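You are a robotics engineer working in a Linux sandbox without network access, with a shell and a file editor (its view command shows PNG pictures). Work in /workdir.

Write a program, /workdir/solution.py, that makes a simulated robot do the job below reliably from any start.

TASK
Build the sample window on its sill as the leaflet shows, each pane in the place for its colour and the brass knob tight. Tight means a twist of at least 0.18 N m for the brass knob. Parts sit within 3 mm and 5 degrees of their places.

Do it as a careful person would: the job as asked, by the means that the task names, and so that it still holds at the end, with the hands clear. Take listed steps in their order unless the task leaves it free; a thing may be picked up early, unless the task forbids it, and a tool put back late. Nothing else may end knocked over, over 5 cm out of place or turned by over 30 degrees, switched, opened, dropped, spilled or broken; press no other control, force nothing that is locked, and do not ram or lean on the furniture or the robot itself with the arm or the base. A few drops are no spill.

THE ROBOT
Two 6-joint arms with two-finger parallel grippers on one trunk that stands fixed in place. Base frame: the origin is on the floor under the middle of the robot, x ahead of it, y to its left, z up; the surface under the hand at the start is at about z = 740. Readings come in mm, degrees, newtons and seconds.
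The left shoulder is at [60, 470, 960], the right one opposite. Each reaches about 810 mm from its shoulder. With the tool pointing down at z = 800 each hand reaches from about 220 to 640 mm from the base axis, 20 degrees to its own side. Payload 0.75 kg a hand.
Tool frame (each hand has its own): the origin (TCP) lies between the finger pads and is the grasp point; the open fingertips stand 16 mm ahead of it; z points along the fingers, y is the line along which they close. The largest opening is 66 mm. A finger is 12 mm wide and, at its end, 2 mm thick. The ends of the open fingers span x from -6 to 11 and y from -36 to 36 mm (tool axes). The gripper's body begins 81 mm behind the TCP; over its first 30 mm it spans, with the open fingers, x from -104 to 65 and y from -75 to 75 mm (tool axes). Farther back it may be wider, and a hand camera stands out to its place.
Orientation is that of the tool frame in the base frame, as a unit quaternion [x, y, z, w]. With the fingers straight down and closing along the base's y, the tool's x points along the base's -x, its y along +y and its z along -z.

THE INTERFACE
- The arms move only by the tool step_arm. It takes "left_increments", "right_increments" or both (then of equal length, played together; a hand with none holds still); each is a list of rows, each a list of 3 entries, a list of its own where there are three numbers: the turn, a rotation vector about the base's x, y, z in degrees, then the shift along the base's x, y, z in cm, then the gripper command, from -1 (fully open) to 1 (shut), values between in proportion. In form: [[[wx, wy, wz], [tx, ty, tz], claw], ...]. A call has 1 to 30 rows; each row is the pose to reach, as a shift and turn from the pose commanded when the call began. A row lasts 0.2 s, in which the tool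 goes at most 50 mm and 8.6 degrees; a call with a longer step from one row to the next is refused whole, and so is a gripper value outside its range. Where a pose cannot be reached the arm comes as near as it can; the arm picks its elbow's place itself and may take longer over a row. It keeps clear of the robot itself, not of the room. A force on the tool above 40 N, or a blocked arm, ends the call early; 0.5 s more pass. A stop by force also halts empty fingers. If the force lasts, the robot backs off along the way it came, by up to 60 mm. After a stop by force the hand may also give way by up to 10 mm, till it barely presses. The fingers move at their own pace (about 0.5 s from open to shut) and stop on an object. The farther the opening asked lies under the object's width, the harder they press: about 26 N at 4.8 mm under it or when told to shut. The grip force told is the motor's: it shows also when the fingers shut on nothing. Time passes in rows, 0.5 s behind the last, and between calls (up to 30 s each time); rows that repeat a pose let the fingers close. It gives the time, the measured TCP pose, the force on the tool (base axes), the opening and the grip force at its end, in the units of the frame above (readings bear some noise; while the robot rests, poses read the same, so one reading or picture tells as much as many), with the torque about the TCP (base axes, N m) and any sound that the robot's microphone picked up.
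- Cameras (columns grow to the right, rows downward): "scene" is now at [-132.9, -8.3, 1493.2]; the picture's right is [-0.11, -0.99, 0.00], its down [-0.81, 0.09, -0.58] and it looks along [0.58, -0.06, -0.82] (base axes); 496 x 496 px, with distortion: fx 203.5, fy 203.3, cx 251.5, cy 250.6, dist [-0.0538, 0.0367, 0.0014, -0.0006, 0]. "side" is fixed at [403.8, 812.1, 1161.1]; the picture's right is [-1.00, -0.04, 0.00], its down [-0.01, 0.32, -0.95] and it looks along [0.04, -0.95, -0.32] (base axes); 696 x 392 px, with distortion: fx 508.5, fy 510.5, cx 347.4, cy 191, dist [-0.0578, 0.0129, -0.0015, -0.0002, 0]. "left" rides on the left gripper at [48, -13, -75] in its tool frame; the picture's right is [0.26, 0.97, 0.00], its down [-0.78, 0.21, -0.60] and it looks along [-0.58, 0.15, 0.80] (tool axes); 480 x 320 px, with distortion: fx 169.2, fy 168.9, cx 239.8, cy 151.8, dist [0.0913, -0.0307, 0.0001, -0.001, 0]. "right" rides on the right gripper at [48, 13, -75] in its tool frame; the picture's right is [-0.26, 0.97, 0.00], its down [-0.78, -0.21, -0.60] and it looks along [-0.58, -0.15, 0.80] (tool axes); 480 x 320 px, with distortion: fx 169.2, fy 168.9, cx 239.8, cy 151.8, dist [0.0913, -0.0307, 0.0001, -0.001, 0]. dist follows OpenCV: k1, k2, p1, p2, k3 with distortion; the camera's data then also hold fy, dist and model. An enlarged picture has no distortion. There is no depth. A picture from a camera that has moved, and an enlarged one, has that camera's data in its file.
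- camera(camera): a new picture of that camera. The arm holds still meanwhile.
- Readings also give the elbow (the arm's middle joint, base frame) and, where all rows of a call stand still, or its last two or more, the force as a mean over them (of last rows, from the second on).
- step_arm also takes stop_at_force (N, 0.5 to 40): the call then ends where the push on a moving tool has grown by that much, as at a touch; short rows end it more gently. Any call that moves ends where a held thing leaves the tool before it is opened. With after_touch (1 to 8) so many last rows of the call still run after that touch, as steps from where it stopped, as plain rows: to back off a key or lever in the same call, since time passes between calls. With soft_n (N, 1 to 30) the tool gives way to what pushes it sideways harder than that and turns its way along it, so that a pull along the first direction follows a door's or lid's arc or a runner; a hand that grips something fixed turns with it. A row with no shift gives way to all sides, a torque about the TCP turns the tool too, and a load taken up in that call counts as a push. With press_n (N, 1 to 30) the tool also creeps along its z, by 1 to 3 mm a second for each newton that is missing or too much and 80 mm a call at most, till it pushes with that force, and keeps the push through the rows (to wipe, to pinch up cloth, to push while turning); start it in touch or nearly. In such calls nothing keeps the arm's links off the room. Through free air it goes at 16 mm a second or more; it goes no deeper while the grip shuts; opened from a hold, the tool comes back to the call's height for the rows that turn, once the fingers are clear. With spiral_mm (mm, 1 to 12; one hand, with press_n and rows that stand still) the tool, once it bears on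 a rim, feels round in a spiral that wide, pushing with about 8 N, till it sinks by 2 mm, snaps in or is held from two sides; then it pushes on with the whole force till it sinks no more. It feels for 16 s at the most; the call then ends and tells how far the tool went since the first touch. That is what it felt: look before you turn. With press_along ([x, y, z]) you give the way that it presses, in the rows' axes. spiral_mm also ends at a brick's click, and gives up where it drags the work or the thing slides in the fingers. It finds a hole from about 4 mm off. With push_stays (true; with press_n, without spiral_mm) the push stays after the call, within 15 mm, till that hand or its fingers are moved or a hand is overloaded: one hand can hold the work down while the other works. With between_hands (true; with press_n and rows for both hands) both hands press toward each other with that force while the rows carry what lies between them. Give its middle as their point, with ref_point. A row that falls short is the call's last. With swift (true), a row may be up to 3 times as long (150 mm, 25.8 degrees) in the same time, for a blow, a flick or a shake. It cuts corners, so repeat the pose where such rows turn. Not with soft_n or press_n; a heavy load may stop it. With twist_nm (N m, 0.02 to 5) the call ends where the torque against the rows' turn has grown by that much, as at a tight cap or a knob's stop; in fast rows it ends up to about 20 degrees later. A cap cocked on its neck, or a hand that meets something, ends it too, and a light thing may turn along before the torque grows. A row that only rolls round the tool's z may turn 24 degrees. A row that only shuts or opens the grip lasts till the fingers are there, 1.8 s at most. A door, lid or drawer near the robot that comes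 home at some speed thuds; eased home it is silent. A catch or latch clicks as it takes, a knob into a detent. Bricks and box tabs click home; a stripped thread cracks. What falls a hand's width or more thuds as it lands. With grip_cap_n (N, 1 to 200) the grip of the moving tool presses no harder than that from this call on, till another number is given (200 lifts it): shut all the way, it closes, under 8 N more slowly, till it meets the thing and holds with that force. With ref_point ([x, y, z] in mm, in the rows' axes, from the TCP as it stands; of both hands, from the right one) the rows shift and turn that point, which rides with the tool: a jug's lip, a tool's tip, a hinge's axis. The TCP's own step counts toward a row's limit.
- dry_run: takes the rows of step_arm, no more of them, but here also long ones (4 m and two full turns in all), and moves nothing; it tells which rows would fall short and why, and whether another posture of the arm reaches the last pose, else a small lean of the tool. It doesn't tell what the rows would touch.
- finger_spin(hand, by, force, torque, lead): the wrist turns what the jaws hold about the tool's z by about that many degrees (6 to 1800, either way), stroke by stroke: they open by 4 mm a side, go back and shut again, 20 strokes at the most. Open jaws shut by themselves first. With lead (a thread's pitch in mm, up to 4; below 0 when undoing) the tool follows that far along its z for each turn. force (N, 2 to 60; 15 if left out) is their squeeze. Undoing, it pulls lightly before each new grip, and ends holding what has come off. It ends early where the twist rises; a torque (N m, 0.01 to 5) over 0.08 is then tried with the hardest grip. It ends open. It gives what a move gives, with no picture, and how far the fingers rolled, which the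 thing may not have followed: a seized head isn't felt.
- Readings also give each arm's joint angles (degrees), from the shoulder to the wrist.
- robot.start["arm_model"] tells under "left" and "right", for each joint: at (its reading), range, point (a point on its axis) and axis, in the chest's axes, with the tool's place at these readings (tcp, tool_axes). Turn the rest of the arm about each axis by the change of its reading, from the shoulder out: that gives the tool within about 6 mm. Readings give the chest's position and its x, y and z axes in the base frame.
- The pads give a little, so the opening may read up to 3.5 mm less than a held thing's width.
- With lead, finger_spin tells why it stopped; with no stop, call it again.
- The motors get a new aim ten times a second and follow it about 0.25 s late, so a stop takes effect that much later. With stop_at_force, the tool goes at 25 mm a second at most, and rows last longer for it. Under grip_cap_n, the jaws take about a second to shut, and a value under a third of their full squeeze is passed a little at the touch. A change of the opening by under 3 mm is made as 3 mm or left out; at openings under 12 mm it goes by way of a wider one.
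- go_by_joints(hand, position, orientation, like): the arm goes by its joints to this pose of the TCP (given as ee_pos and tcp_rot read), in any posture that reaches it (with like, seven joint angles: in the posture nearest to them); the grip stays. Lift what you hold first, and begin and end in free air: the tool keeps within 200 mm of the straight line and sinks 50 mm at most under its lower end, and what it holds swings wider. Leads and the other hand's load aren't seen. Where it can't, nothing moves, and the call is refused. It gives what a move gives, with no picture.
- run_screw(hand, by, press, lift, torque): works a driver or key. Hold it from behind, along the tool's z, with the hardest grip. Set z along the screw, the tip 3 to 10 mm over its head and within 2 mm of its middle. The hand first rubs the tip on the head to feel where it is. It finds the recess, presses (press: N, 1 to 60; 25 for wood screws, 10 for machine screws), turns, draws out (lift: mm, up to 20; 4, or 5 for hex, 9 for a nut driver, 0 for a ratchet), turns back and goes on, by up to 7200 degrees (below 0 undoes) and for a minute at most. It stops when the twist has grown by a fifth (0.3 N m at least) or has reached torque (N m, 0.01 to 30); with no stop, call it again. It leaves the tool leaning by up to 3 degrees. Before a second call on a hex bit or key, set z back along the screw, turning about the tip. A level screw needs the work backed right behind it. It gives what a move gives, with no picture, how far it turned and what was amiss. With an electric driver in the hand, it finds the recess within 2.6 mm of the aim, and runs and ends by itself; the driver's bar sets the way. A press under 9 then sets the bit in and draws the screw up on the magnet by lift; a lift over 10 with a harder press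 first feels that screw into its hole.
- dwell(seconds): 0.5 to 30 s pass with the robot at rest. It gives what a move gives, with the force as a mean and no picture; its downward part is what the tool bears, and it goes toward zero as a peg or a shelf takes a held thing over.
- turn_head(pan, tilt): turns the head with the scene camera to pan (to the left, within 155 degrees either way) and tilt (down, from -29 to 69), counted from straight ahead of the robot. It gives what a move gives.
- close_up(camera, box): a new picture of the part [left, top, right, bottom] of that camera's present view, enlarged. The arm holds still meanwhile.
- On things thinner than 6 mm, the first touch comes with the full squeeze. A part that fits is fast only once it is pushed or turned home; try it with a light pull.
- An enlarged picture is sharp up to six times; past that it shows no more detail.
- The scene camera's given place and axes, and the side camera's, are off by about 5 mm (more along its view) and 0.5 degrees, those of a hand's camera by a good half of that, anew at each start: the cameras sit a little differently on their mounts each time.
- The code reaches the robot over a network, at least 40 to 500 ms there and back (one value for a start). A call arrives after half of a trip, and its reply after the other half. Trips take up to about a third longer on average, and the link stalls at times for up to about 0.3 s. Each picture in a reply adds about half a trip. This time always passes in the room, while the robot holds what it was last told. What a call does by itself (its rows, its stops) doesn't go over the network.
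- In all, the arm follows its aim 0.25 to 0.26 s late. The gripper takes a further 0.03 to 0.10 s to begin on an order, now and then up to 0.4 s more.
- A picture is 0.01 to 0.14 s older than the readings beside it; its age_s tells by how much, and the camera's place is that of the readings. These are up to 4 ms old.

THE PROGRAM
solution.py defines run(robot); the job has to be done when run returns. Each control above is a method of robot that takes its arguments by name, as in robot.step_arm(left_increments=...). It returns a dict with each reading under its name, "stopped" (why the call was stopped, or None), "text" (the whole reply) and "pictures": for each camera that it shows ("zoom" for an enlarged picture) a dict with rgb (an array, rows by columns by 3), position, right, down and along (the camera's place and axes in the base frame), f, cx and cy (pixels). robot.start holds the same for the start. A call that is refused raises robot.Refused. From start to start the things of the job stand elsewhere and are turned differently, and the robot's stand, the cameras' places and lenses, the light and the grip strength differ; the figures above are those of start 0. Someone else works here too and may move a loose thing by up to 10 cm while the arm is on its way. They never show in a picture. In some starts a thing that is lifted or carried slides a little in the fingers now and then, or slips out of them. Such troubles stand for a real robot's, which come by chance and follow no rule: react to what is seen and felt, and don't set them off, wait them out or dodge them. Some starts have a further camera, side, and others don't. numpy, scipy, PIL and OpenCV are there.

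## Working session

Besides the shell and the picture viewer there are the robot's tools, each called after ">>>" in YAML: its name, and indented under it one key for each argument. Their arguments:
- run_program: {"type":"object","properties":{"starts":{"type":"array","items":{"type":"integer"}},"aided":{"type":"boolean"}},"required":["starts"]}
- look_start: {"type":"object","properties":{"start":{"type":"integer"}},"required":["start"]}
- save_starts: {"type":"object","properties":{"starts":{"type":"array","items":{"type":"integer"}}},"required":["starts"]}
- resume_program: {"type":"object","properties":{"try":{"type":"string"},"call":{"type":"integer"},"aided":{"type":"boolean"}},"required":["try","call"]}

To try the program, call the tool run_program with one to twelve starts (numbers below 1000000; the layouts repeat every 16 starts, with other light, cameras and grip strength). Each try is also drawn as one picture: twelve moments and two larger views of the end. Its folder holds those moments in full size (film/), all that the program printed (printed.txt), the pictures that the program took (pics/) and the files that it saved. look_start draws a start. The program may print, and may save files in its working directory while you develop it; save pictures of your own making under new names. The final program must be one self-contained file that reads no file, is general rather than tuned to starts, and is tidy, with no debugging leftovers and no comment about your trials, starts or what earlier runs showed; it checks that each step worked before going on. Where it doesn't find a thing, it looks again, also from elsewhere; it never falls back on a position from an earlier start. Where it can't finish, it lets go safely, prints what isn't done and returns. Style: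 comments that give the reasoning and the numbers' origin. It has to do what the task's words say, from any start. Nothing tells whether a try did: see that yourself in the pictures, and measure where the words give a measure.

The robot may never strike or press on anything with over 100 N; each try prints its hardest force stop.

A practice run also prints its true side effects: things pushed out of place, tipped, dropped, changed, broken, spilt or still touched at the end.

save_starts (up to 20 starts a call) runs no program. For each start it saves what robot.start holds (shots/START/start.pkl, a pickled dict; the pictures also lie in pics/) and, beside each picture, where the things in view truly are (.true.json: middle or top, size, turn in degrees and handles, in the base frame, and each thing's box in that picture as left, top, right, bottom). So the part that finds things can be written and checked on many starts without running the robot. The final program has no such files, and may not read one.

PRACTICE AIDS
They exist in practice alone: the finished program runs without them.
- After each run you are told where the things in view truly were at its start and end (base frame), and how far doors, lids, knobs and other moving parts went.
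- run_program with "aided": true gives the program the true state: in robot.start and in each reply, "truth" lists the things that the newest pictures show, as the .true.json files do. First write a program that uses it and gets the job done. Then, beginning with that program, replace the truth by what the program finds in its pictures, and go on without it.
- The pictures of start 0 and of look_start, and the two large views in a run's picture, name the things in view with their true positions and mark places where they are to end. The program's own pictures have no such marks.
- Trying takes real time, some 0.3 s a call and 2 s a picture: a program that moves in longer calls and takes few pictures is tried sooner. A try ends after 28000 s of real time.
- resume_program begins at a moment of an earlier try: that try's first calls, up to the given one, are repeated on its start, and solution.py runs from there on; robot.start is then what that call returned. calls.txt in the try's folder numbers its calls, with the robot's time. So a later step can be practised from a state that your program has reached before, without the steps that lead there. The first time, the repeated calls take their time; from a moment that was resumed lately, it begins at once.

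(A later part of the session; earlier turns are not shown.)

```bash
cd /workdir; cat src/f_find.py
```

```text
# ---------------------------------------------------------------- finding things

# Each material's colour against the table's, as in OPPONENTS: mean and spread of its lit and of
# its shaded faces, measured in pictures under different lights.
TONES = {'table': [((0, 0, 0), (.12, .015, .012)), ((-.3, .01, 0), (.25, .03, .02))],
         'white': [((.55, .03, .015), (.15, .03, .02)), ((-.05, .06, .01), (.3, .025, .015)),
                   ((.55, -.08, .07), (.15, .05, .04))],  # overexposed under warm light
         'wood': [((-.07, .32, .03), (.15, .04, .02)), ((-.7, .29, .02), (.25, .05, .025))],
         'brass': [((-.1, .35, .125), (.4, .07, .03))], 'red': [((-.4, .45, -.25), (.45, .12, .06))],
         'bronze': [((-.35, .3, .03), (.15, .12, .025))], 'green': [((-.22, .08, .18), (.15, .12, .03))],
         'blue': [((-.15, -.18, -.06), (.13, .1, .03))], 'frosted': [((.33, .025, 0), (.1, .025, .015))],
         'dark': [((-1, .1, .01), (.45, .15, .03))], 'bore': [((-1.7, .6, .07), (.4, .25, .08)), ((-1, 1, .3), (.4, .25, .1))]}
TONES['glass'] = [mode for tint in OPACITY for mode in TONES[tint]]
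ANY_TONE = .1  # density of a colour that belongs to none of them (print, glints, edges)
# Heights of the things' origins over the table as they stand on it.
STANDING = {'leaflet': 0, 'level': 0, 'sill': 30, 'post block': 28, 'pane block': 20, 'rail': 9, 'bar': 8, 'knob': 0}
SLOTS = {'post block': [frame((0, y, 0)) for y in (-70, 0, 70)],
         'pane block': [frame((0, y, 21)) for y in (-75, -25, 25, 75)]}
LOADS = {'post block': ('near stile', 'mullion', 'far stile'), 'pane block': tuple(OPACITY)}
# What is seen of the pane block is mostly its panes, in any order; the posts differ by their pins.
GUISES = {**SHAPES, 'leaflet': [loft([(pm(210), (-96, -95), 0), (pm(210), (73, 74), 245)], 'white')],
          'post block': SHAPES['post block'] + [box(pm(13), pm(12, y), (0, POST), 'white') for y in (-70, 0, 70)],
          'pane block': [box(pm(65), (-100, -75), (-20, 0), 'wood')]
          + [box(pm(55), pm(2.5, y), (0, 57), 'glass') for y in (-75, -25, 25, 75)]
          + [box(pm(5, x), (-75, 100), (-20, 0), 'wood') for x in (-60, 60)]}
MARKS = {**SHAPES, 'stile': SHAPES['stile'][3:4], 'mullion': SHAPES['mullion'][3:4]}
# The sides on which a fallen part's colours are looked for, and the turns of it that only its edges tell apart.
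FALLS = {'knob': turns('x', 0), 'bar': turns('x', 0), 'rail': turns('x', 0), 'stile': turns('y', 90, -90),
         'mullion': turns('y', 90, -90), **{tint: turns('x', 90, 45, -45) for tint in OPACITY}}
SPINS = {'stile': turns('z', 90, 180, 270), 'mullion': turns('z', 90), 'bar': turns('x', 90), 'rail': turns('x', 90, 180, 270)}


def lying(name, side):
    """The pose in which a part, turned onto this side, lies on z = 0 with its middle over the origin."""
    return frame(-np.r_[apply(side, middle_of(name))[:2], apply(side, corners_of(name))[:, 2].min()]) @ side


def foot_of(name, pose):
    """The point under a part's middle, as low as the part reaches."""
    return np.r_[apply(pose, middle_of(name))[:2], apply(pose, corners_of(name))[:, 2].min()]


def spins(name, pose):
    return [pose] + [pose @ spin for spin in SPINS.get(PARTS[name], [])]


def rests_like(name, pose):
    """Guesses (see Finder.reconsider) at a fallen part: its spins, each resting at the same height."""
    for spun in spins(name, pose):
        rest = frame(foot_of(name, pose)) @ lying(name, frame(axes=spun[:3, :3]))
        sizes = spread((3, 3, .6), (.6, .6, 3)) if np.abs(rest[2, :3]).max() > .999 else spread(3, 3)  # flat, or leaning
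        yield None, rest, sizes, inv(rest) @ frame(apply(rest, middle_of(name)))


class Skin:
    """Points spread evenly over a shape's outer faces, with normals, materials and area each."""

    def __init__(self, solids, count):
        rng, solids = np.random.default_rng(0), [s for s in solids if s.stuff in TONES]
        hulls = [ConvexHull(s.corners) for s in solids]
        triangles = np.vstack([h.points[h.simplices] for h in hulls])
        owners = np.concatenate([[list(TONES).index(s.stuff)] * len(h.simplices) for s, h in zip(solids, hulls)])
        areas = norm(np.cross(triangles[:, 1] - triangles[:, 0], triangles[:, 2] - triangles[:, 0]), 1) / 2
        k = np.searchsorted(np.cumsum(areas), (np.arange(count) + .5) / count * areas.sum())
        points = (rng.dirichlet(np.ones(3), count)[..., None] * triangles[k]).sum(1)
        normals = np.vstack([h.equations[:, :3] for h in hulls])[k]
        outer = ~np.any([(np.c_[points + .5 * normals, np.ones(count)] @ s.planes.T < 0).all(1) for s in solids], 0)
        self.points, self.normals, self.stuffs, self.area = points[outer], normals[outer], owners[k][outer], areas.sum() / count


class Sight:
    """A picture held against the known scene: how much likelier each pixel is for each material."""

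    def __init__(self, world, picture, fine):
        self.picture = picture
        self.shrink = shrink = 1 if fine or picture['f'] < 400 else 2
        self.camera = world.camera(picture['camera'], picture['joints'])[0]
        self.size = np.array(picture['rgb'].shape[1::-1]) // shrink
        small = cv2.resize(picture['rgb'].astype(np.float32), tuple(self.size.tolist()), interpolation=cv2.INTER_AREA)
        self.ways = rays(picture, self.camera, (np.indices(self.size[::-1]).reshape(2, -1).T[:, ::-1] + .5) * shrink - .5)
        scene = world.scene(picture)
        self.depth, piece = cast(scene, self.camera[:3, 3], self.ways)[:2]
        known = np.array([list(TONES).index(s.stuff if s.stuff in TONES else 'dark') for _, _, s in scene] + [-1])[piece]
        tones = np.log(small.reshape(-1, 3) + 6) @ OPPONENTS
        # The table fills most of where it is expected, so its median gives exposure and cast.
        self.usable = (known == 0).sum() > 300
        tones -= np.median(tones[known == 0], 0) if self.usable else 0
        self.brightness = tones[:, 0]
        densities = [sum(np.exp(-.5 * (((tones - mean) / size) ** 2).sum(1)) / np.prod(size) for mean, size in modes)
                     / len(modes) / (2 * np.pi) ** 1.5 for modes in TONES.values()]
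        self.likely = np.log1p(np.array(densities, np.float32) / ANY_TONE)
        self.gain = self.likely - np.where(known < 0, 3, self.likely[known, np.arange(len(known))])
        self.beyond = known < 0

    def index(self, points):
        """The pixel of each point, and whether it shows there: in view and behind nothing known."""
        pixels = np.floor((project(self.picture, self.camera, points) + .5) / self.shrink)
        shown = ((pixels >= 0) & (pixels < self.size)).all(-1)
        index = np.where(shown, pixels[..., 1] * self.size[0] + pixels[..., 0], 0).astype(int)
        return index, shown & (norm(points - self.camera[:3, 3], -1) < self.depth[index] + 12)

    def groove(self, pose):
        """How much darker a post at this pose is where its groove should be, on top and down the side."""
        facing = apply(inv(pose), self.camera[:3, 3])[0] > 100
        line = np.array([(10, 0, POST)] * 2 + [(13, 0, z) for z in (110, 120, 130, 140) if facing])
        index, shown = self.index(apply(pose, line + np.array([(0, -7.5, 0), (0, 0, 0), (0, 7.5, 0)])[:, None]))
        return ((.5, -1, .5) @ self.brightness[index] - .2) @ shown.all(0)

    def trace(self, poses):
        """The knob's gain at each of some poses close together, over some 1000 rays round it."""
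        eye, solids, (brass, bore) = self.camera[:3, 3], SHAPES['knob'], map(list(TONES).index, ('brass', 'bore'))
        way = apply(poses[0], middle_of('knob')) - eye
        near = np.flatnonzero((self.ways @ way > np.sqrt(way @ way - 24 ** 2)) & (self.depth > norm(way) - 12))
        near = near[::len(near) // 1000 + 1]
        stuffs = np.array([s.stuff for s in solids] + ['none'])[[
            cast([('knob', pose, s) for s in solids], eye, self.ways[near])[1] for pose in poses]]
        # Its outline is nearly a circle from all sides, so the small bore counts several times.
        in_bore = self.gain[bore, near] + 4 * np.maximum(self.likely[bore, near] - self.likely[brass, near], -1.5)
        return (stuffs == 'brass') @ self.gain[brass, near] + (stuffs == 'bore') @ in_bore

    def hints(self, stuff, height):
        """Where pixels of this material that nothing known explains meet a level plane."""
        chosen = (self.gain[stuff] > 2) & (self.ways[:, 2] < -.1) & (~self.beyond | (height > TABLE + 100))
        along = (height - self.camera[2, 3]) / self.ways[chosen, 2]
        return (self.camera[:3, 3] + along[:, None] * self.ways[chosen])[along < self.depth[chosen] + 12]


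def judge(sights, skin, poses):
    """For a thing at each pose: its gain summed over its solid angle, that angle, and the share shown."""
    if len(poses) > 500:
        return np.hstack([judge(sights, skin, poses[k:k + 500]) for k in range(0, len(poses), 500)])
    axes, sums, views = poses[:, :3, :3].transpose(0, 2, 1), 0, 0
    points, normals = skin.points @ axes + poses[:, None, :3, 3], skin.normals @ axes
    for sight in sights:
        back = sight.camera[:3, 3] - points
        index, shown = sight.index(points)
        distance = norm(back, 2)
        facing = np.maximum((normals * back).sum(2), 0) / distance * shown
        angle = facing * skin.area / np.maximum(distance, 400) ** 2  # a few points close by must not outweigh the rest
        sums = sums + np.array([angle * sight.gain[skin.stuffs, index], angle, facing / len(skin.points)])
        views = views + (facing > 0)
    return (sums / np.maximum(views, 1)).sum(2) if sights else np.zeros((3, len(poses)))


def first_of_each(cells):
    return np.sort(np.unique(cells, axis=0, return_index=True)[1])


class Finder:
    """Finds things by the colours that they would give the pictures; the edge fit then refines."""

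    def __init__(self, world):
        self.world = world

    def sights(self, pictures, fine=False):
        return [s for s in (Sight(self.world, p, fine) for p in pictures) if s.usable]

    def table(self, pictures):
        """Measures the table top as the largest patch of its colour, and notes spots free on it."""
        cells = np.stack(np.meshgrid(np.arange(170, 1200, 10), np.arange(-900, 901, 10), [TABLE], indexing='ij'), -1)[:, :, 0]
        bare = np.zeros(cells.shape[:2], bool)
        for sight in self.sights(pictures):
            index, shown = sight.index(cells)
            bare |= shown & (sight.likely[0, index] > 6.5)
        patches = ndimage.label(ndimage.binary_opening(bare, np.ones((3, 3))))[0]
        top = patches == 1 + np.bincount(patches.ravel(), minlength=2)[1:].argmax()
        if top.sum() < 1000:
            raise Setback('the table is not in sight')
        xs, ys = cells[top.sum(1) > 20, 0, 0], cells[0, top.sum(0) > 15, 1]
        self.world.table = box((xs[0], xs[-1]), (ys[0], ys[-1]), (TABLE - 20, TABLE), 'table')
        spots = cells[::3, ::4][ndimage.binary_erosion(top, np.ones((5, 5)))[::3, ::4], :2]
        self.world.free_spots = sorted(spots[norm(spots - (300, 0), 1) < 350], key=lambda p: norm(p - (300, 0)))

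    def relief(self):
        """A map, in 2 mm cells, of the height of the table and of what stands on it."""
        heights = np.full((600, 900), TABLE, np.float32)
        names = [n for n, carrier in self.world.carrier.items() if carrier not in SIDES and n != 'leaflet']
        for corners in sorted((apply(pose, s.corners) for _, pose, s in self.world.pieces(names)), key=lambda c: c[:, 2].max()):
            cells = np.round(corners[:, 1::-1] / 2 + (450, 0)).astype(np.int32)
            cv2.fillConvexPoly(heights, cv2.convexHull(cells), float(corners[:, 2].max()))
        return ndimage.grey_erosion(heights, 3)

    def search(self, name, pictures, rests, guise, ghosts=(), fallen=False, leaning=False):
        """(gain, pose) of an unknown thing for each rest in which something is like it, the best first.

        rests: the ways that it may lie, each within a quarter turn; guise: its (pose, solid) pieces;
        ghosts: poses at which it only seemed to be; fallen, leaning: it may lie, or lean, on other things.
        """
        rng, sights, solids = self.world.rng, self.sights(pictures), [Solid(apply(p, s.corners), s.stuff) for p, s in guise]
        rough, fine, found, table = Skin(solids, 150), Skin(solids, 700), [], self.world.table
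        stuff, relief = np.bincount(rough.stuffs).argmax(), self.relief()
        outline = np.vstack([rough.points] + [s.corners for s in solids])

        def settled(states, rest):
            """Poses for states (place on the table, yaw, two angles of lean), and how well each is propped."""
            poses = np.tile(np.eye(4), (len(states), 1, 1))
            poses[:, :3, :3] = Rotation.from_euler('ZYX', states[:, 2:]).as_matrix()
            poses[:, :2, 3], poses[:, 2, 3] = states[:, :2], TABLE
            poses = poses @ rest
            if not fallen:
                return poses, 1
            points = outline @ poses[:, :3, :3].transpose(0, 2, 1) + poses[:, None, :3, 3]
            cells = np.clip(points[..., :2] / 2 + (.5, 450.5), 0, np.subtract(relief.shape, 1)).astype(int)
            gaps = points[..., 2] - relief[cells[..., 0], cells[..., 1]]
            poses[:, 2, 3] -= gaps.min(1)
            # A thing at rest touches down on every side of its middle.
            halves = apply(rest, outline)[:, :2].T
            tottering = np.max([gaps[:, half > 3].min(1) for half in (*halves, *-halves)], 0) - gaps.min(1)
            return poses, np.exp(-tottering / 25)

        # The leaflet's white margin would pass for a bar, so the obstacles' feet are shunned as well.
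        shunned = [(pose, s.half[:2] + 35 * (not fallen)) for _, pose, s in self.world.pieces(OBSTACLES & set(self.world.carrier))]
        shunned += [(pose, 40) for pose in ghosts]

        def allowed(states):
            places = np.c_[states[:, :2], np.full(len(states), TABLE)]
            good = (np.abs(places - table.middle)[:, :2] < table.half[:2] + 5).all(1)
            for pose, half in shunned:
                good &= (np.abs(apply(inv(pose), places)[:, :2]) > half).any(1)
            return states[good]

        for rest in rests:
            points = apply(rest, rough.points[rough.stuffs == stuff])
            length, height = np.ptp(points, axis=0).max(), TABLE + points[:, 2].mean()
            hints = np.vstack([np.zeros((0, 3))] + [s.hints(stuff, height + up) for s in sights for up in (0, 25)[:1 + fallen]])
            hints = rng.permutation(allowed(hints[:, :2]))
            hints = hints[first_of_each(hints // (length / 20 + 3))][:500]
            if not len(hints):
                continue
            turning = name != 'knob'  # it is round
            wobble = np.r_[1, 1, max(.6 * DEG, 2 / length) * np.array([turning, leaning, leaning])]
            states = np.array([(*p, yaw * DEG, 0, 0) for p in hints for yaw in (range(-85, 90, 10) if turning else [0])])
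            for size in np.repeat((12, 8, 5, 3, 2, 1.5, 1, 0), 1 + 2 * leaning):
                poses, propped = settled(states, rest)
                states = states[np.argsort(-judge(sights, rough if size > 4 else fine, poses)[0] * propped ** (size < 8))]
                best = states[first_of_each(states / (1, 1, DEG, DEG, DEG) // (2 * size + .1))[:30]]
                states = allowed(np.vstack([best, np.repeat(best, 10, 0) + rng.normal(size=(10 * len(best), 5)) * size * wobble]))
            poses, propped = settled(best[:1], rest)
            gain, angle, share = judge(sights, fine, poses)[:, 0]
            print('   search', name, round(gain / (angle + 1e-9), 1), round(share, 2))
            # Things in plain view gain 3 to 6 a pixel, and show a quarter of their skin.
            if gain > 1.8 * angle and share > .08:
                found.append((gain * np.mean(propped), poses[0]))
        return sorted(found, key=lambda f: -f[0])

    def find(self, names, pictures):
        """Enters in the estimate those of these unknown things that the pictures show standing.

        The one that explains most goes first, so that no small thing is seen in a large one.
        """
        gains, ghosts = {name: np.inf for name in names if PARTS[name] in STANDING}, {name: [] for name in names}
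        while gains:
            name = max(gains, key=gains.get)
            # Half a turn changes no thing's look, so its own y is taken to point away from the robot.
            rests = [frame((0, 0, STANDING[PARTS[name]])) @ turn('z', -np.pi / 2)]
            found = self.search(name, pictures, rests, [(np.eye(4), s) for s in GUISES[PARTS[name]]], ghosts[name])
            gains[name], pose = found[0] if found else (0, None)
            if pose is None or gains[name] == max(gains.values()):
                ghosts[name].append(pose)
                if pose is None or self.enter(name, pose, pictures) or len(ghosts[name]) > 2:
                    del gains[name]

    def lock_on(self, hand, looks):
        """Fits an arm's errors, still degrees wide, to its first looks (lists of pictures).

        The fingers are fitted to all looks at once, as a dark background misleads in a single one.
        The first look may lock on wrong edges too. Then under 0.55 of all edges match, else over
        0.6, so the fit is begun from each look in turn.
        """
        world, now, results = self.world, self.world.joints[hand], []
        world.absorb(sum(looks, []), [hand])
        before = world.snapshot()
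        for first in range(len(looks)):
            world.restore(before)
            shares = []
            for pictures in looks[first:] + looks[:first]:
                world.moved(hand, pictures[0]['joints'][hand])
                seen = world.absorb(pictures, set(world.carrier) - OBSTACLES).values()
                shares.append(sum(m.count * m.share for m in seen) / max(1, sum(m.count for m in seen)))
            world.moved(hand, now)
            results.append((np.mean(shares), world.snapshot()))
            print('   lock', hand, np.array(shares))
            if min(shares) > .58 and np.mean(shares) > .67:
                break
        world.restore(max(results, key=lambda r: r[0])[1])

    def reconsider(self, name, pictures, guesses, favour=1.06):
        """Tries other poses of a part against pictures, and enters the best unless the present one is.

        A guess is the arguments of World.put. Gives the winner's Match.
        """
        world, before, results = self.world, self.world.snapshot(), []
        for guess in [None] * (name in world.carrier) + guesses:
            if guess:
                world.put(name, *guess)
            match = world.absorb(pictures)[name]
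            results.append((match.score * (1 if guess else favour), match, guess and (guess[0], world.relative[name], *guess[2:])))
            world.restore(before)
        print('   reconsider', name, ' '.join('%.1f(%d %.2f)' % (r[0], *r[1][:2]) for r in results))
        _, match, guess = max(results, key=lambda r: r[0], default=(0, Match(), None))
        if guess:
            world.put(name, *guess)
        return match

    @contextlib.contextmanager
    def without(self, name):
        """Leaves a part out of the estimate for a while, so that its pixels count as unexplained."""
        before = self.world.snapshot()
        self.world.forget(name)
        yield
        self.world.restore(before)

    def lies(self, name, pictures):
        """The poses, flat and leaning, at which the colours of a fallen part fit the pictures best."""
        rests, guise = [lying(name, side) for side in FALLS[PARTS[name]]], [(np.eye(4), s) for s in SHAPES[PARTS[name]]]
        with self.without(name):
            found = [f for leaning in {False, name != 'knob'} for f in self.search(name, pictures, rests, guise, (), True, leaning)]
        found.sort(key=lambda f: -f[0])
        return [pose for gain, pose in found if gain > .6 * found[0][0]]

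    def poise(self, pose, pictures):
        """How a fallen knob lies near a pose, by its outline and its bore; brass glints, so its edges mislead."""
        with self.without('knob'):
            sights = self.sights(pictures, True)

        def rest(state):
            return frame(foot_of('knob', pose) + (*state[:2], 0)) @ lying('knob', turn('z', state[2]) @ turn('y', state[3]))

        # States: shift, heading, tilt and odds. It rests on its foot, its side or its top, unless it
        # leans on something, which is less likely; the way that it seemed to lie so far is favoured.
        states = [(0, 0, heading * DEG, tilt * DEG, .97 if tilt % 90 else 1) for tilt in (0, 45, 90, 135, 180)
                  for heading in range(0, 360, 30 if tilt % 180 else 360)]
        if 'knob' in self.world.fallen and 'knob' in self.world.carrier:
            x, y, z = self.world.pose('knob')[:3, 2]
            states.append((0, 0, np.arctan2(y, x), np.arctan2(np.hypot(x, y), z), 1.01))
        for size, count in zip((3, 2, 2, 1.5, 1, 1, .5, .5, .3), (39, 39, 20, 12, 8, 6, 4, 3, 2)):
            states = np.array(states[:count])
            steps = self.world.rng.normal(size=(max(6, 80 // count), *states.shape)) * size * (1, 1, 6 * DEG, 6 * DEG, 0)
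            steps[0], steps[:, np.abs(np.sin(2 * states[:, 3])) < .1, 3] = 0, 0
            tries = (states + steps).reshape(-1, 5)
            gains = (sum(s.trace([rest(t) for t in tries]) for s in sights) * tries[:, 4]).reshape(len(steps), -1)
            states = (states + steps)[gains.argmax(0), range(len(states))][np.argsort(-gains.max(0))]
            if count == 8: print('   poise', ' '.join('%.0f(%.0f %.0f)' % (g, *s[2:4] / DEG) for g, s in zip(-np.sort(-gains.max(0)), states)))
        best = rest(states[0])
        swing = Rotation.align_vectors(best[:3, 2], pose[:3, 2])[0].as_matrix()  # so that it keeps its spin
        return frame(best[:3, 3], swing @ pose[:3, :3])

    def resettle(self, name, poses, pictures):
        """Enters the likeliest way in which a fallen part rests at one of these poses. Gives its Match."""
        if name == 'knob' and poses:
            poses = [self.poise(poses[0], pictures)]
            self.world.forget(name)
        return self.reconsider(name, pictures, [guess for pose in poses for guess in rests_like(name, pose)])

    def stayed(self, name, pictures):
        """Fits the estimate to pictures, and tells whether a thing on the table is where it was.

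        Its colours may show it elsewhere; then the place where more of its edges match is kept.
        """
        world, was = self.world, self.world.pose(name)
        if name in world.fallen:
            self.resettle(name, [was], pictures)
        before, here = world.snapshot(), world.pose(name)
        count, share, _ = world.absorb(pictures)[name]
        kept = world.snapshot()
        guise = [(inv(world.pose(name)) @ pose, s) for _, pose, s in world.pieces([name, *world.load_of(name)])]
        world.forget(name)
        found = self.search(name, pictures, [frame((0, 0, here[2, 3] - TABLE), here[:3, :3])], guise)
        if not found and count > 10 and share < .45:
            if name == 'sill' or name in LOADS:  # too large to be lost, so merely hidden
                world.restore(before)
            return False
        for _, pose in found:
            world.restore(before)
            self.stand(name, pose)
            if world.absorb(pictures)[name].share > max(share + .06, .45):
                print('   MOVED', name, share, gap(was, world.pose(name)) / spread(1, 1))
                kept = world.snapshot()
        world.restore(kept)
        return norm(gap(was, world.pose(name)) / spread(8, 10 if name == 'knob' else 6)) < 1

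    def stand(self, name, pose):
        """Enters a thing as lying on the table, which leaves only its place and yaw in doubt."""
        self.world.put(name, None, pose, np.full(6, 1e-3))
        self.world.loosen(name, spread((4, 4, .4), (.15, .15, 3)), frame(axes=pose[:3, :3].T))

    def enter(self, name, pose, pictures):
        """Fits a found thing's edges, or, if they are not there, drops it again and gives False."""
        world, before = self.world, self.world.snapshot()
        self.stand(name, pose)
        if name in LOADS:
            self.load(name, pictures)
        elif name in OBSTACLES:
            world.absorb(pictures, [name])
        elif world.absorb(pictures)[name].share < .55:
            print('   dropped', name)
            world.restore(before)
        return name in world.carrier

    def load(self, block, pictures):
        """Tells which part stands in which of a block's slots, and which way the stiles' grooves face."""
        world, names, slots, sights = self.world, LOADS[block], SLOTS[block], self.sights(pictures, True)
        gains = np.array([judge(sights, Skin(MARKS[PARTS[n]], 500), world.pose(block) @ np.array(slots))[0] for n in names])
        order = max(itertools.permutations(range(len(slots))), key=lambda o: gains[range(len(names)), o].sum())
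        for name, k in zip(names, order):
            world.put(name, block, slots[k], spread((.6, .6, .3), (.7, .7, 1)))
        world.absorb(pictures)
        sights = self.sights(pictures, True)
        for name in set(names) & set(STILES):
            print('   groove',np.array([sum(s.groove(world.pose(name) @ way) for s in sights) for way in turns('z', 0, 180)]))
            way = max(turns('z', 0, 180), key=lambda way: sum(s.groove(world.pose(name) @ way) for s in sights))
            world.put(name, block, world.relative[name] @ way, spread((.6, .6, .3), (.7, .7, 1)))
```

```bash
cd /workdir; sed -n 1,260p src/g_plan.py
```

```text
# ---------------------------------------------------------------- planning

PAD = 8       # the pads bear on a part this far ahead of the tool's origin
TIP = 16      # and the fingers end this far ahead of it
GIVE = .9     # the opening reads this much under the width of what the pads hold
LEEWAY = 8    # room between each open finger and the part as the hand comes
LET_GO = 4    # the same as it leaves
BACK = 45     # length of the straight way in and out, and of the lift off a support
NEAR = 14     # fine moves begin this far off a guide or a block
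# A part is first brought here from its guides' mouth: over the stud, which stands 30 over the
# posts, and toward the robot, where the reach is easier.
HOVER = (0, -20, 38)
PARKED = {hand: pointing((340, 450 * side, 1100), -55 * DEG * side, 30 * DEG) for hand, side in SIDES.items()}


class Grip:
    """A way to hold a part: the tool's pose in the part's frame, and the width between the pads.

    like: the grip that it amounts to, if the part is round or is turned square by the pads.
    """

    def __init__(self, pose, width, like=None):
        self.pose, self.width, self.like = pose, width, like or self


def grips_round(points, closings, step=10):
    """Grips at these points for each (heading of the closing line, width), from all round."""
    return [Grip(backed(frame(point) @ turn('z', heading + flip) @ turn('y', np.pi - lean), PAD), width)
            for point in points for heading, width in closings for flip in (0, np.pi)
            for lean in np.radians(np.arange(-180, 180, step))]


POST_GRIPS = grips_round([(0, 0, z) for z in (35, 60, 85, 110, 132)], [(0, 24), (np.pi / 2, 26)])
PANE_GRIPS = grips_round([(x, 0, z) for x in (-42, -21, 0, 21, 42) for z in (-28, 0, 28)
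                          if z or abs(x) > 40], [(0, 5)])
KNOB_GRIPS = [Grip(backed(frame((0, 0, z)) @ turn('y', np.pi - lean * DEG), PAD), 27.4)
              for z in (16, 20, 10) for lean in range(-180, 180, 5) if (abs(lean) > 100) == (z == 10)]
TURNING_GRIPS = [g for g in KNOB_GRIPS if g.pose[2, 2] < -.45 and apply(g.pose, (0, 0, PAD))[2] < 18]


def side_grips(xs, width):
    """Grips across the height of a bar or rail, for when it has fallen on its side."""
    return [Grip(turn('x', np.pi / 2) @ g.pose, width) for g in grips_round([(x, 0, z) for x in xs for z in pm(4)], [(0, width)], 15)]


GRIPS = {'stile': POST_GRIPS, 'mullion': POST_GRIPS, **{tint: PANE_GRIPS for tint in OPACITY},
         'bar': grips_round([(x, 0, z) for x in (-34, -17, 0, 17, 34) for z in (-6, 8)], [(0, 20)], 5) + side_grips((-34, 0, 34), 16),
         'rail': grips_round([(x, 0, z) for x in range(-100, 101, 20) for z in pm(4)], [(0, 28)]) + side_grips((-60, 0, 60), 18),
         'knob': KNOB_GRIPS + [Grip(way @ g.pose, g.width, g) for g in KNOB_GRIPS for way in ROUND[1:]]}
# The sides on which the loose parts may be laid down, the right one first.
RESTS = {'knob': turns('y', 0, 90, -90, 180), 'bar': turns('x', 0, 90, -90, 180), 'rail': turns('x', 0, 90, -90, 180)}
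# Where a part may change hands: over the table's near edge, upright or turned any way.
MEETINGS = np.array([frame(place, axes) for place in ((330, 0, 1000), (400, 0, 1030), (310, 70, 1010), (310, -70, 1010))
                     for axes in [way[:3, :3] for way in ROUND] + list(Rotation.random(500, 0).as_matrix())])


def part_boxes(name):
    """Boxes round a part in its own frame."""
    if name == 'leaflet':
        return Boxes.of([(frame((0, -10, 122)) @ turn('x', -35 * DEG), box(pm(215), pm(12), pm(155), 'white'))])
    if name == 'level':  # its ends are seen poorly
        return Boxes.of([(np.eye(4), box(pm(260), pm(17), (0, 57), 'red'))])
    return Boxes.of((np.eye(4), s) for s in SHAPES[PARTS[name]])


def hopeless(hand, poses):
    """A quick test for tool poses that lie beyond a joint's end by more than the arm's errors."""
    return joint_room(inverse(hand, np.array(poses))).min() < -6 * DEG


def awkward(tool):
    """Whether the fingers point upward, or one of them is under the other."""
    return tool[2, 2] > .1 or abs(tool[2, 1]) > .8


class Seat:
    """A place in the window: its pose, and how a part goes down into it.

    entry: height over the place at which the part meets its guides; leading: the points that
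    meet them; play: how far off these may be; most_fall: greatest height from which the guides
    bring the part home by themselves; bite: how deep it has to be to be surely in them;
    stops: heights on the way down at which it is checked.
    """

    def __init__(self, sill, relative, entry, leading, play, most_fall=0, bite=3.5, stops=()):
        self.relative, self.pose, self.play = relative, sill @ relative, np.array(play)
        self.entry, self.leading, self.most_fall, self.bite = entry, np.array(leading, float), most_fall, bite
        self.hover, self.stops = frame(sill[:3, :3] @ HOVER) @ raised(self.pose, entry), (entry - 12, *stops)


# Heights over the sill's top, stacked from its groove's floor, 72 mm panes and the bar's web.
LOWER_PANE = 32
BAR = LOWER_PANE + 36 + 4.5
UPPER_PANE = BAR + 4.5 + 36
RAIL_TOP = POST + 18
THREAD = 6  # set on the stud, the knob rests this far over the rail: six turns of 1 mm
LEFT_BAY, RIGHT_BAY = -PITCH / 2, PITCH / 2
WINDOW = Boxes.of([(np.eye(4), box(pm(155), pm(25), (0, RAIL_TOP + 15), 'white'))])

# The leaflet's steps 2 to 7: what goes where (x and z on the sill; x runs to the robot's right).
STEPS = [(('mullion',), 0, 0), (STILES, -PITCH, 0), (STILES, PITCH, 0),
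         (('bronze',), RIGHT_BAY, LOWER_PANE), (('frosted',), LEFT_BAY, LOWER_PANE),
         (BARS, LEFT_BAY, BAR), (BARS, RIGHT_BAY, BAR),
         (('green',), RIGHT_BAY, UPPER_PANE), (('blue',), LEFT_BAY, UPPER_PANE),
         (('rail',), 0, POST + 9),
         (('knob',), 0, RAIL_TOP + THREAD)]


def seats_for(sill, name, x, z):
    """The seats at this place in the sill's frame, one for each way round that the part fits."""
    kind, place = PARTS[name], frame((x, 0, z))
    both = place, place @ turn('z', np.pi)
    if kind in ('stile', 'mullion'):
        return [Seat(sill, p, TENON, [(0, 0, -TENON)], (.8, .8)) for p in ([both[x > 0]] if x else both)]
    if kind == 'knob':
        return [Seat(sill, place @ way, STUD - 18 - THREAD, [(0, 0, 0)], (.6, .6)) for way in ROUND]
    if kind == 'rail':  # it meets the stud first, and the stiles' dowels 16 mm lower
        return [Seat(sill, p, STUD, [(k, 0, -9) for k in (-PITCH, 0, PITCH)], (.6, .6), stops=[DOWEL - 7]) for p in both]
    # A bar may be let go once its tongues are in the grooves; a pane has to be in by over half.
    half, guided, bite = (8, 8, 6) if kind == 'bar' else (36, 40, 3.5)
    entry = POST - z + half
    return [Seat(sill, p, entry, [(k, 0, -half) for k in pm(55)], (.8, .5), entry - guided, bite) for p in both]


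class Planner:
    """Chooses grips, hand-overs, pushes and paths that are in reach and clear of all that is known."""
    BODY = {hand: Boxes.of((np.eye(4), s) for s in HAND_BODY + [LENS_BOX[hand]]) for hand in SIDES}
    DECK = Boxes.of([(np.eye(4), DECK)])
    LINKS = {k: Boxes.of([(np.eye(4), s)]) for k, s in ARM_LINKS.items()}

    def __init__(self, world):
        self.world, self.finger_boxes, self.usable = world, {}, {}
        self.dare = 0    # margins (mm, degrees) that are given up where nothing else goes
        self.tried = []  # (hand, tool pose) used in this step; after a setback others are preferred

    def fingers(self, opening):
        opening = round(min(opening, FULL_OPENING))
        if opening not in self.finger_boxes:
            self.finger_boxes[opening] = Boxes.of(fingers(np.eye(4), opening, FINGER_BLOCKS))
        return self.finger_boxes[opening]

    def hand(self, hand, opening):
        return self.BODY[hand] + self.fingers(opening)

    def arm(self, hand, q, tip):
        """The arm's boxes at these readings; tip: the boxes that ride with the tool."""
        frames = self.world.bent_chain(hand, q)[0]
        return sum((link.at(frames[k]) for k, link in self.LINKS.items()), tip.at(frames[6]))

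    def loaded(self, hand):
        """The hand as it is, with what it holds."""
        boxes, name = self.hand(hand, self.world.opening[hand]), self.world.held(hand)
        return boxes + part_boxes(name).at(self.world.relative[name]) if name else boxes

    def room(self, *without):
        """Boxes of the furniture and of the parts that no hand holds."""
        names = [n for n, carrier in self.world.carrier.items() if n not in without and carrier not in SIDES]
        return sum((part_boxes(n).at(self.world.pose(n)) for n in names),
                   Boxes.of((np.eye(4), s) for s in (TABLE_TOP, DECK)))

    def strain(self, hand, poses, easy=25):
        """A cost for coming within easy degrees of a joint's end at these tool poses; None beyond."""
        if hopeless(hand, poses):
            return None
        readings = [self.world.readings_for(hand, pose) for pose in poses]
        least = min(map(joint_room, readings)) / DEG
        if least < 4 - self.dare:
            return None
        # The robot refuses poses that, as read, bring the hand within some 15 mm of its deck.
        if any(self.BODY[hand].at(forward(hand, q)).clearance(self.DECK, 20) < 18 - self.dare for q in readings):
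            return None
        return 1.5 * max(0, 1 - least / easy) ** 2

    def grudge(self, hand, tool):
        return sum(3 * np.exp(-norm(gap(pose, tool) / spread(30, 30)) ** 2) for its, pose in self.tried if its == hand)

    def clear(self, hand, pose, opening, room, body=6, tips=1.5):
        """Whether the hand is clear at a pose; the fingers may come closer than the rest."""
        if self.fingers(opening).at(pose).clearance(room, tips) < tips - self.dare:
            return False
        forearm = self.LINKS[2].at(chain(hand, inverse(hand, pose))[2])
        return (self.BODY[hand].at(pose) + forearm).clearance(room, body) >= body

    def grips(self, name):
        """The part's grips at which it is clear of the gripper's body, for each hand."""
        kind = PARTS[name]
        if kind not in self.usable:
            boxes = part_boxes(name)
            self.usable[kind] = [(hand, g) for hand in SIDES for g in GRIPS[kind]
                                 if self.BODY[hand].at(g.pose).clearance(boxes, 5) >= 5]
        return self.usable[kind]

    def burden(self, name, grip, pose):
        """A cost for a part that hangs off to one side of the pads, a leaning tool and a shallow hold."""
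        tool = pose @ grip.pose
        lever = apply(pose, middle_of(name)) - apply(tool, (0, 0, PAD))
        depth = apply(pose, corners_of(name))[:, 2].max() - apply(tool, (0, 0, TIP))[2]
        lean = np.arccos(np.clip(-tool[2, 2], -1, 1))
        return (norm(lever[:2]) / 35) ** 2 + (lean / (65 * DEG)) ** 2 + max(0, 35 - depth) / 70

    def pick_cost(self, name, hand, grip, pose, room):
        tool = pose @ grip.pose
        ways = [tool, backed(tool, BACK / 2), backed(tool, BACK), raised(tool, BACK / 2), raised(tool, BACK)]
        if awkward(tool) or hopeless(hand, ways):
            return None
        if not all(self.clear(hand, p, grip.width + 2 * LEEWAY, room) for p in ways):
            return None
        strain = self.strain(hand, ways[::2])
        return None if strain is None else strain + self.burden(name, grip, pose) + self.grudge(hand, tool)

    def place_cost(self, name, hand, grip, seat, room):
        """Cost of seating a part with this grip, and the height from which it is left to slide."""
        tool = seat.pose @ grip.pose
        if awkward(tool) or hopeless(hand, [seat.hover @ grip.pose, raised(tool, seat.entry + NEAR)]):
            return None
        opening, fall, most = grip.width + 2 * LET_GO, np.inf, seat.most_fall + 5 * self.dare * (name in OPACITY)
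        heights = np.r_[np.arange(seat.entry + NEAR, most, -15), np.arange(most, 0, -2), 0]
        q = inverse(hand, raised(tool, heights[0]))
        bend = inv(self.world.bent_chain(hand, q)[0][6]) @ forward(hand, q)
        for height in heights:
            pose = raised(tool, height)
            if (joint_room(inverse(hand, pose @ bend)) < (6 - self.dare) * DEG or not self.clear(hand, pose, opening, room, 5)
                    or self.fingers(grip.width - 1).at(pose).clearance(room) < 2.5 - self.dare / 2):
                break
            fall = height
        if fall > most:
            return None
        ways = [backed(raised(tool, fall), d) for d in (0, BACK / 2, BACK)] + [seat.hover @ grip.pose]
        # Fine moves go astray near a stretched elbow or a straight wrist, so the entry needs more room.
        strains = self.strain(hand, ways), self.strain(hand, [raised(tool, seat.entry)], 45)
        if None in strains or not all(self.clear(hand, p, opening, room, 5) for p in ways):
            return None
        camera = inv(raised(tool, seat.entry) @ self.world.mount[hand])
        seen = apply(camera, apply(raised(seat.pose, seat.entry), seat.leading))
        hidden = np.mean((np.abs(seen[:, :2]) > seen[:, 2:] * (1.3, .85)).any(1))
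        cost = strains[0] + 2 * strains[1] + 2 * self.burden(name, grip, seat.pose) + self.grudge(hand, tool)
        return cost + hidden + fall / 15, fall

    def fall(self, hand, name, seat):
        """The height at which the part, as it is held now, has to be let go."""
        grip = Grip(inv(self.world.relative[name]), self.world.opening[hand] + GIVE)
        for self.dare in range(self.dare, 5, 2):
            found = self.place_cost(name, hand, grip, seat, self.room(name))
            if found:
                return found[1]
        raise Setback(f'the {name} cannot be seated as it is held')

    def picks(self, name, pose, room):
        """(cost, hand, grip) of the ways to take a part that lies at this pose, the best first."""
        for grips in self.grips(name), self.askew(name, pose, room):
            costs = [(cost, hand, g) for hand, g in grips if (cost := self.pick_cost(name, hand, g, pose, room)) is not None]
            if costs:
                return sorted(((cost + abs(g.width - g.like.width) / 8, hand, g) for cost, hand, g in costs), key=lambda c: c[0])
        return []

    def askew(self, name, pose, room):
        """Grips that come at a bar or rail off square, rolled or skewed, for where no other reaches."""
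        if PARTS[name] in ('bar', 'rail'):
            skews = [('x', -12), ('x', 12)] + [('z', angle) for angle in (-15, 15, -30, 30, -45, 45)]
            for (axis, angle), (hand, grip) in itertools.product(skews, self.grips(name)):
```

```bash
cd /workdir; sed -n 261,520p src/g_plan.py
```

```text
                point, angle = frame(apply(grip.pose, (0, 0, PAD))), angle * DEG
                spin = point @ turn(axis, angle) @ inv(point)
                if not awkward(pose @ grip.pose) and part_boxes(name).at(raised(pose @ spin, 6)).clearance(room, 2) >= 2:
                    yield hand, Grip(spin @ grip.pose, grip.width / np.cos(angle) + 16 * np.tan(abs(angle)), grip)  # pads: 16 mm

    def places(self, name, seats, among):
        """(cost, hand, grip, seat, fall) of the ways to seat a part, the best first."""
        room = self.room(name)
        costs = ((self.place_cost(name, hand, g, seat, room), hand, g, seat) for hand, g in among for seat in seats)
        return sorted(((c[0], hand, g, seat, c[1]) for c, hand, g, seat in costs if c), key=lambda c: c[0])

    def handover(self, name, starts, places, limit=np.inf):
        """The cheapest route under limit on which the part changes hands in the air, or None."""
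        poses, room, eases = MEETINGS @ frame(-middle_of(name)), self.room(name), {}

        def ease(hand, grip):
            """Per meeting: degrees of room in the joints, less some for a tilted or levering load."""
            if (hand, grip) not in eases:
                tools = poses @ grip.pose
                least = np.minimum(*(joint_room(inverse(hand, backed(tools, d))) for d in (0, BACK))) / DEG
                lever = norm((tools @ (0, 0, PAD, 1) - MEETINGS[:, :, 3])[:, :2], 1)
                eases[hand, grip] = np.where(least > 12, np.minimum(least, 35) - lever / 4 + 5 * (poses[:, 2, 2] - 1), -np.inf)
            return eases[hand, grip]

        pairs = ((a[0] + b[0] + 2, *a[1:], *b[1:3]) for a in starts for b in places if a[1] != b[1])
        for cost, giver, first, taker, taken in sorted((p for p in pairs if p[0] < limit), key=lambda p: p[0]):
            given = first.like
            if norm((given.pose - taken.pose) @ (0, 0, PAD, 1)) < 35 or norm((given.pose - taken.pose) @ (0, 0, -100, 1)) < 130:
                continue
            both = np.minimum(ease(giver, given), ease(taker, taken))
            giving, taking = self.hand(giver, given.width + 2 * LET_GO), self.hand(taker, taken.width + 2 * LEEWAY)
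            if both.max() < 5 or any(giving.at(backed(given.pose, out)).clearance(taking.at(backed(taken.pose, back)), 12) < 12
                                     for out, back in ((0, 0), (0, BACK / 2), (BACK / 2, 0), (0, BACK), (BACK, 0))):
                continue
            for k in np.argsort(-both)[:min(8, (both >= 5).sum())]:
                tools = [(hand, backed(poses[k] @ g.pose, d)) for hand, g in ((giver, given), (taker, taken)) for d in (0, BACK)]
                arms = [self.arm(hand, inverse(hand, tool), self.BODY[hand]) for hand, tool in tools[::2]]
                if (arms[0].clearance(arms[1], 20) >= 20 and part_boxes(name).at(poses[k]).clearance(room, 20) >= 20
                        and all(self.clear(hand, tool, FULL_OPENING, room, 20, 20) for hand, tool in tools)):
                    return cost, giver, first, ('pass', poses[k], taken)
        return None

    def relay(self, name, starts, places):
        """A first hand-over to any grip from which a second one leads to the seat, or None."""
        holder = starts[0][1]
        middles = [(norm(apply(g.pose, (0, 0, PAD)) - middle_of(name)) / 35, hand, g) for hand, g in self.grips(name)
                   if hand != holder and g.like is g]
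        for middle in sorted(middles, key=lambda m: m[0]):
            if (first := self.handover(name, starts[:1], [middle])) and self.handover(name, [middle], places):
                return first
        return None

    def spots(self, name, room, side=np.eye(4)):
        """Poses on the table, the handiest first, in which a part has 20 mm of room all round."""
        corners, table = apply(side, corners_of(name)), self.world.table
        margin = np.array([1, 1, 0]) * (20 - 3 * self.dare)
        wide = Boxes.of([(np.eye(4), box(*zip(corners.min(0) - margin, corners.max(0) + margin), 'white'))])
        for spot, way in itertools.product(self.world.free_spots, ROUND[::2]):
            pose = frame((*spot, TABLE - corners[:, 2].min())) @ way
            over = np.abs(apply(pose, corners) - table.middle)[:, :2] - table.half[:2]
            if over.max() < 10 and wide.at(raised(pose, 3)).clearance(room, 2) >= 2:
                yield pose @ side

    def above_table(self, name, side, ways):
        """Of ways (cost, hand, grip, ...) to hold a part, those that the table allows if it lies on this side."""
        table = Boxes.of([(inv(frame((500, 0, TABLE)) @ lying(name, side)), TABLE_TOP)])
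        return [w for w in ways if self.hand(w[1], w[2].width + 2 * LEEWAY).at(w[2].like.pose).clearance(table, 2) >= 1.5]

    def stopover(self, name, starts, places, room, limit=np.inf, side=np.eye(4)):
        """The cheapest route under limit on which the part is laid on a free spot and taken anew."""
        best, starts, places = None, self.above_table(name, side, starts), self.above_table(name, side, places)
        for tried, pose in enumerate(self.spots(name, room, side)):
            if not starts or not places or starts[0][0] + places[0][0] + 3 >= limit or best and tried > 150:
                break
            puts = ((cost + more, hand, g) for cost, hand, g in starts[:15]
                    if (more := self.pick_cost(name, hand, g.like, pose, room)) is not None)
            gets = (cost + more for cost, hand, g, _, _ in places[:20] for spun in ROUND[::2 if name == 'knob' else 24]
                    if (more := self.pick_cost(name, hand, g, pose @ spun, room)) is not None)
            put = next(puts, None)
            cost = put[0] + next(gets, np.inf) + 3 if put else np.inf
            if cost < limit:
                limit, best = cost, (cost, *put[1:], ('rest', pose))
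        return best

    def righting(self, starts, places, room):
        """A route that lays an upturned knob on its side, or else first moves it to where that goes; or None.

        Let go within 28 degrees of lying on its side, it settles there.
        """
        tipping = [(0, hand, g) for hand in SIDES for g in KNOB_GRIPS if .6 < g.pose[2, 2] < .85]
        for ways, side in itertools.product((starts, tipping), turns('y', 90, -90, 102, -102)):
            route = self.stopover('knob', ways, places, room, side=side)
            if route and ways is tipping:
                route = self.stopover('knob', starts, [(0, *route[1:3], None, None)], room, side=turn('y', np.pi))
            if route:
                return route
        return None

    def rest(self, name, room):
        """A route on which a part is laid on a free spot, on whichever side goes; or None."""
        starts = self.starts(name, self.room(name))
        for side in RESTS.get(PARTS[name], turns('x', 90, -90) + turns('y', 90, -90)):
            ways = self.above_table(name, side, starts)[:15]
            for pose, (cost, hand, grip) in itertools.product(itertools.islice(self.spots(name, room, side), 300 * bool(ways)), ways):
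                if self.pick_cost(name, hand, grip.like, pose, room) is not None:
                    return cost, hand, grip, ('rest', pose)
        return None

    def starts(self, name, room):
        """The ways to take a part, or the grip in which it is held already."""
        holder = self.world.carrier[name]
        if holder not in SIDES:
            return self.picks(name, self.world.pose(name), room)
        return [(0, holder, Grip(inv(self.world.relative[name]), self.world.opening[holder] + GIVE))]

    def route(self, name, seats):
        """How a part gets to its seat: cost, first hand and grip, and what that hand then does.

        A hand-over costs as much as a slide of 30 mm, a stop on the table half as much again.
        """
        room = self.room(name)
        starts = self.starts(name, room)
        places = self.places(name, seats, [(hand, g) for hand, g in self.grips(name) if g.like is g]) if starts else []
        direct = self.places(name, seats, [starts[0][1:]]) if self.world.carrier[name] in SIDES else places
        first = {(hand, g.like): (cost, g) for cost, hand, g in starts[::-1]}
        best = min(((first[hand, g][0] + cost, hand, first[hand, g][1], ('seat', seat, fall))
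                    for cost, hand, g, seat, fall in direct if (hand, g) in first), key=lambda r: r[0], default=(np.inf,))
        best = self.handover(name, starts, places, best[0]) or best
        if PARTS[name] in ('bar', 'rail', 'knob'):
            best = self.stopover(name, starts, places, room, best[0]) or best
        if name == 'knob' and len(best) == 1:
            return self.righting(starts, places, room)
        return best if len(best) > 1 else self.relay(name, starts, places) if places else None

    def fetch(self, name, seats, lane=Boxes.of([])):
        """A route to a free spot for a part that the built window would hide or cut off, else None.

        lane: room that has to be cleared, and kept free, for a block.
        """
        room, sill, here = self.room(name), self.world.pose('sill'), self.world.pose(name)
        later = room + WINDOW.at(sill) + lane
        along, behind, _ = apply(inv(sill), here[:3, 3])
        lying = self.world.carrier[name] not in SIDES
        amiss = behind > 0 and abs(along) < 200 or part_boxes(name).at(here).clearance(lane) < 10
        if lying and not amiss and self.picks(name, here, later):
            return None
        places = self.places(name, seats, [(hand, g) for hand, g in self.grips(name) if g.like is g])
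        return self.stopover(name, self.starts(name, room), places, later) or self.rest(name, later)

    def pull(self, block, *without):
        """How to draw a block nearer if a part in it is out of reach: handle, hand, grip, shift and lane.

        The handle is its nearest part; pulled by that, the block follows like a trailer.
        """
        world, here = self.world, self.world.pose(block)
        load = sorted(world.load_of(block), key=lambda n: world.relative[n][1, 3])
        bare, rest = self.room(*PARTS), self.room(block, *load, *without)

        def easy(shift, most):
            picks = (self.picks(name, frame(shift) @ world.pose(name), bare) for name in load[::-1])
            return all(p and p[0][0] < most for p in picks)

        if len(load) < 2 or easy(np.zeros(3), 2.5):
            return None
        boxes = sum((part_boxes(n).at(world.relative[n]) for n in load), part_boxes(block))
        handles = self.picks(load[0], world.pose(load[0]), self.room(load[0], *without))
        for most, length, angle in itertools.product((1.2, 2.3), range(20, 130, 10), (0, -15, 15, -30, 30)):
            shift = (here @ turn('z', angle * DEG))[:3, 1] * -length
            lane = boxes.at(frame(shift / 2) @ here) + boxes.at(frame(shift) @ here)
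            if lane.at(frame((0, 0, 14))).clearance(rest, 8) >= 8 and easy(shift, most):
                for _, hand, grip in handles:
                    if self.pick_cost(load[0], hand, grip, frame(shift) @ world.pose(load[0]), rest) is not None:
                        return load[0], hand, grip, shift, lane
        return None

    def push(self, block, shift):
        """Hand and tool pose at which both open fingertips touch the side that faces away from shift."""
        here, half, room = self.world.pose(block), SHAPES[block][0].half, self.room(block)
        inward = max((here[:3, k] * sign for k in (0, 1) for sign in (1, -1)), key=lambda way: way @ shift)
        tip = (here[:3, 3] - inward * (np.abs(inward @ here[:3, :3]) @ half + 3)) * (1, 1, 0) + (0, 0, TABLE + 11)
        options = []
        for hand, tilt, roll in itertools.product(SIDES, (5, 15, 25, 35, 45, 55), (0, np.pi)):
            tool = backed(pointing(tip, np.arctan2(inward[1], inward[0]), tilt * DEG) @ turn('z', roll), TIP)
            ends = [frame(-NEAR * unit(shift)) @ tool, frame(shift) @ tool]
            ways = [backed(end, d) for end in ends for d in (0, BACK)]
            strain = self.strain(hand, ways)
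            if strain is not None and all(self.clear(hand, p, FULL_OPENING, room, 10) for p in ways):
                options.append((strain + tilt / 100, hand, tool))
        return min(options, key=lambda o: o[0])[1:] if options else None

    def strokes(self, knob):
        """The best way to turn the knob on its stud: hand, grip, first and last heading; or None.

        The stud is mostly out of reach from straight above, so the leaning tool swings round it.
        It comes and goes at the middle of its swing, where the arm is stretched least.
        """
        room, found = self.room('knob'), []
        for hand, grip in itertools.product(SIDES, TURNING_GRIPS):
            run, last = [], None
            for heading in np.radians(np.arange(360, -365, -5)):
                tool = frame(knob) @ turn('z', heading) @ grip.pose
                q = inverse(hand, tool)
                fine = joint_room(q) > 8 * DEG and q[2] > 36 * DEG and self.clear(hand, tool, grip.width + 2 * LEEWAY, room, 6, 3)
                if not fine or run and np.abs(q - last).max() > 20 * DEG:
                    if len(run) > 4:
                        middle = frame(knob) @ turn('z', np.mean(run)) @ grip.pose
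                        strain = self.strain(hand, [backed(raised(middle, THREAD), BACK)])
                        if strain is not None:
                            worth = (run[0] - run[-1]) / (20 * DEG) - strain - self.grudge(hand, middle)
                            found.append((worth, hand, grip, run[0], run[-1]))
                    run = []
                if fine:
                    run, last = run + [heading], q
        return max(found, key=lambda s: s[0])[1:] if found else None

    def path(self, hand, target):
        """Joint readings through which the hand gets to a pose with its load, or None."""
        world, other = self.world, OTHER[hand]
        start, goal, tip = world.joints[hand], world.readings_for(hand, target), self.loaded(hand)
        if joint_room(goal) < 0:
            return None
        room = self.room() + self.DECK.at(frame((8, 0, 8))) + self.arm(other, world.joints[other], self.loaded(other))
        ends = [(world.pose(hand)[:3, 3], self.arm(hand, start, tip).clearance(room)),
                (target[:3, 3], self.arm(hand, goal, tip).clearance(room))]

        def free(a, b):
            # Soft joints stray up to 15 mm on the way; near an end, its own room must do.
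            for q in np.linspace(a, b, int(np.abs(b - a).max() / (1.5 * DEG)) + 3)[1:]:
                place = forward(hand, q)[:3, 3]
                needed = min(18, *(clear - 1 + max(0, norm(place - end) - 20) / 6 for end, clear in ends))
                if self.arm(hand, q, tip).clearance(room, needed) < needed:
                    return False
            return True

        def aside(q, scale):
            pose = forward(hand, q)
            shift = scale * (world.rng.normal(size=3) * 50 + (-20, 20 * SIDES[hand], 70))
            return inverse(hand, frame(shift) @ backed(pose, scale * world.rng.uniform(0, 60)))

        if free(start, goal):
            return [goal]
        for scale in np.linspace(.3, 2.5, 120):
            a, b = aside(start, scale), aside(goal, scale)
            if min(joint_room(a), joint_room(b)) > 3 * DEG and free(start, a) and free(goal, b) and free(a, b):
                return [b, goal] if free(start, b) else [a, goal] if free(a, goal) else [a, b, goal]
        return None
```

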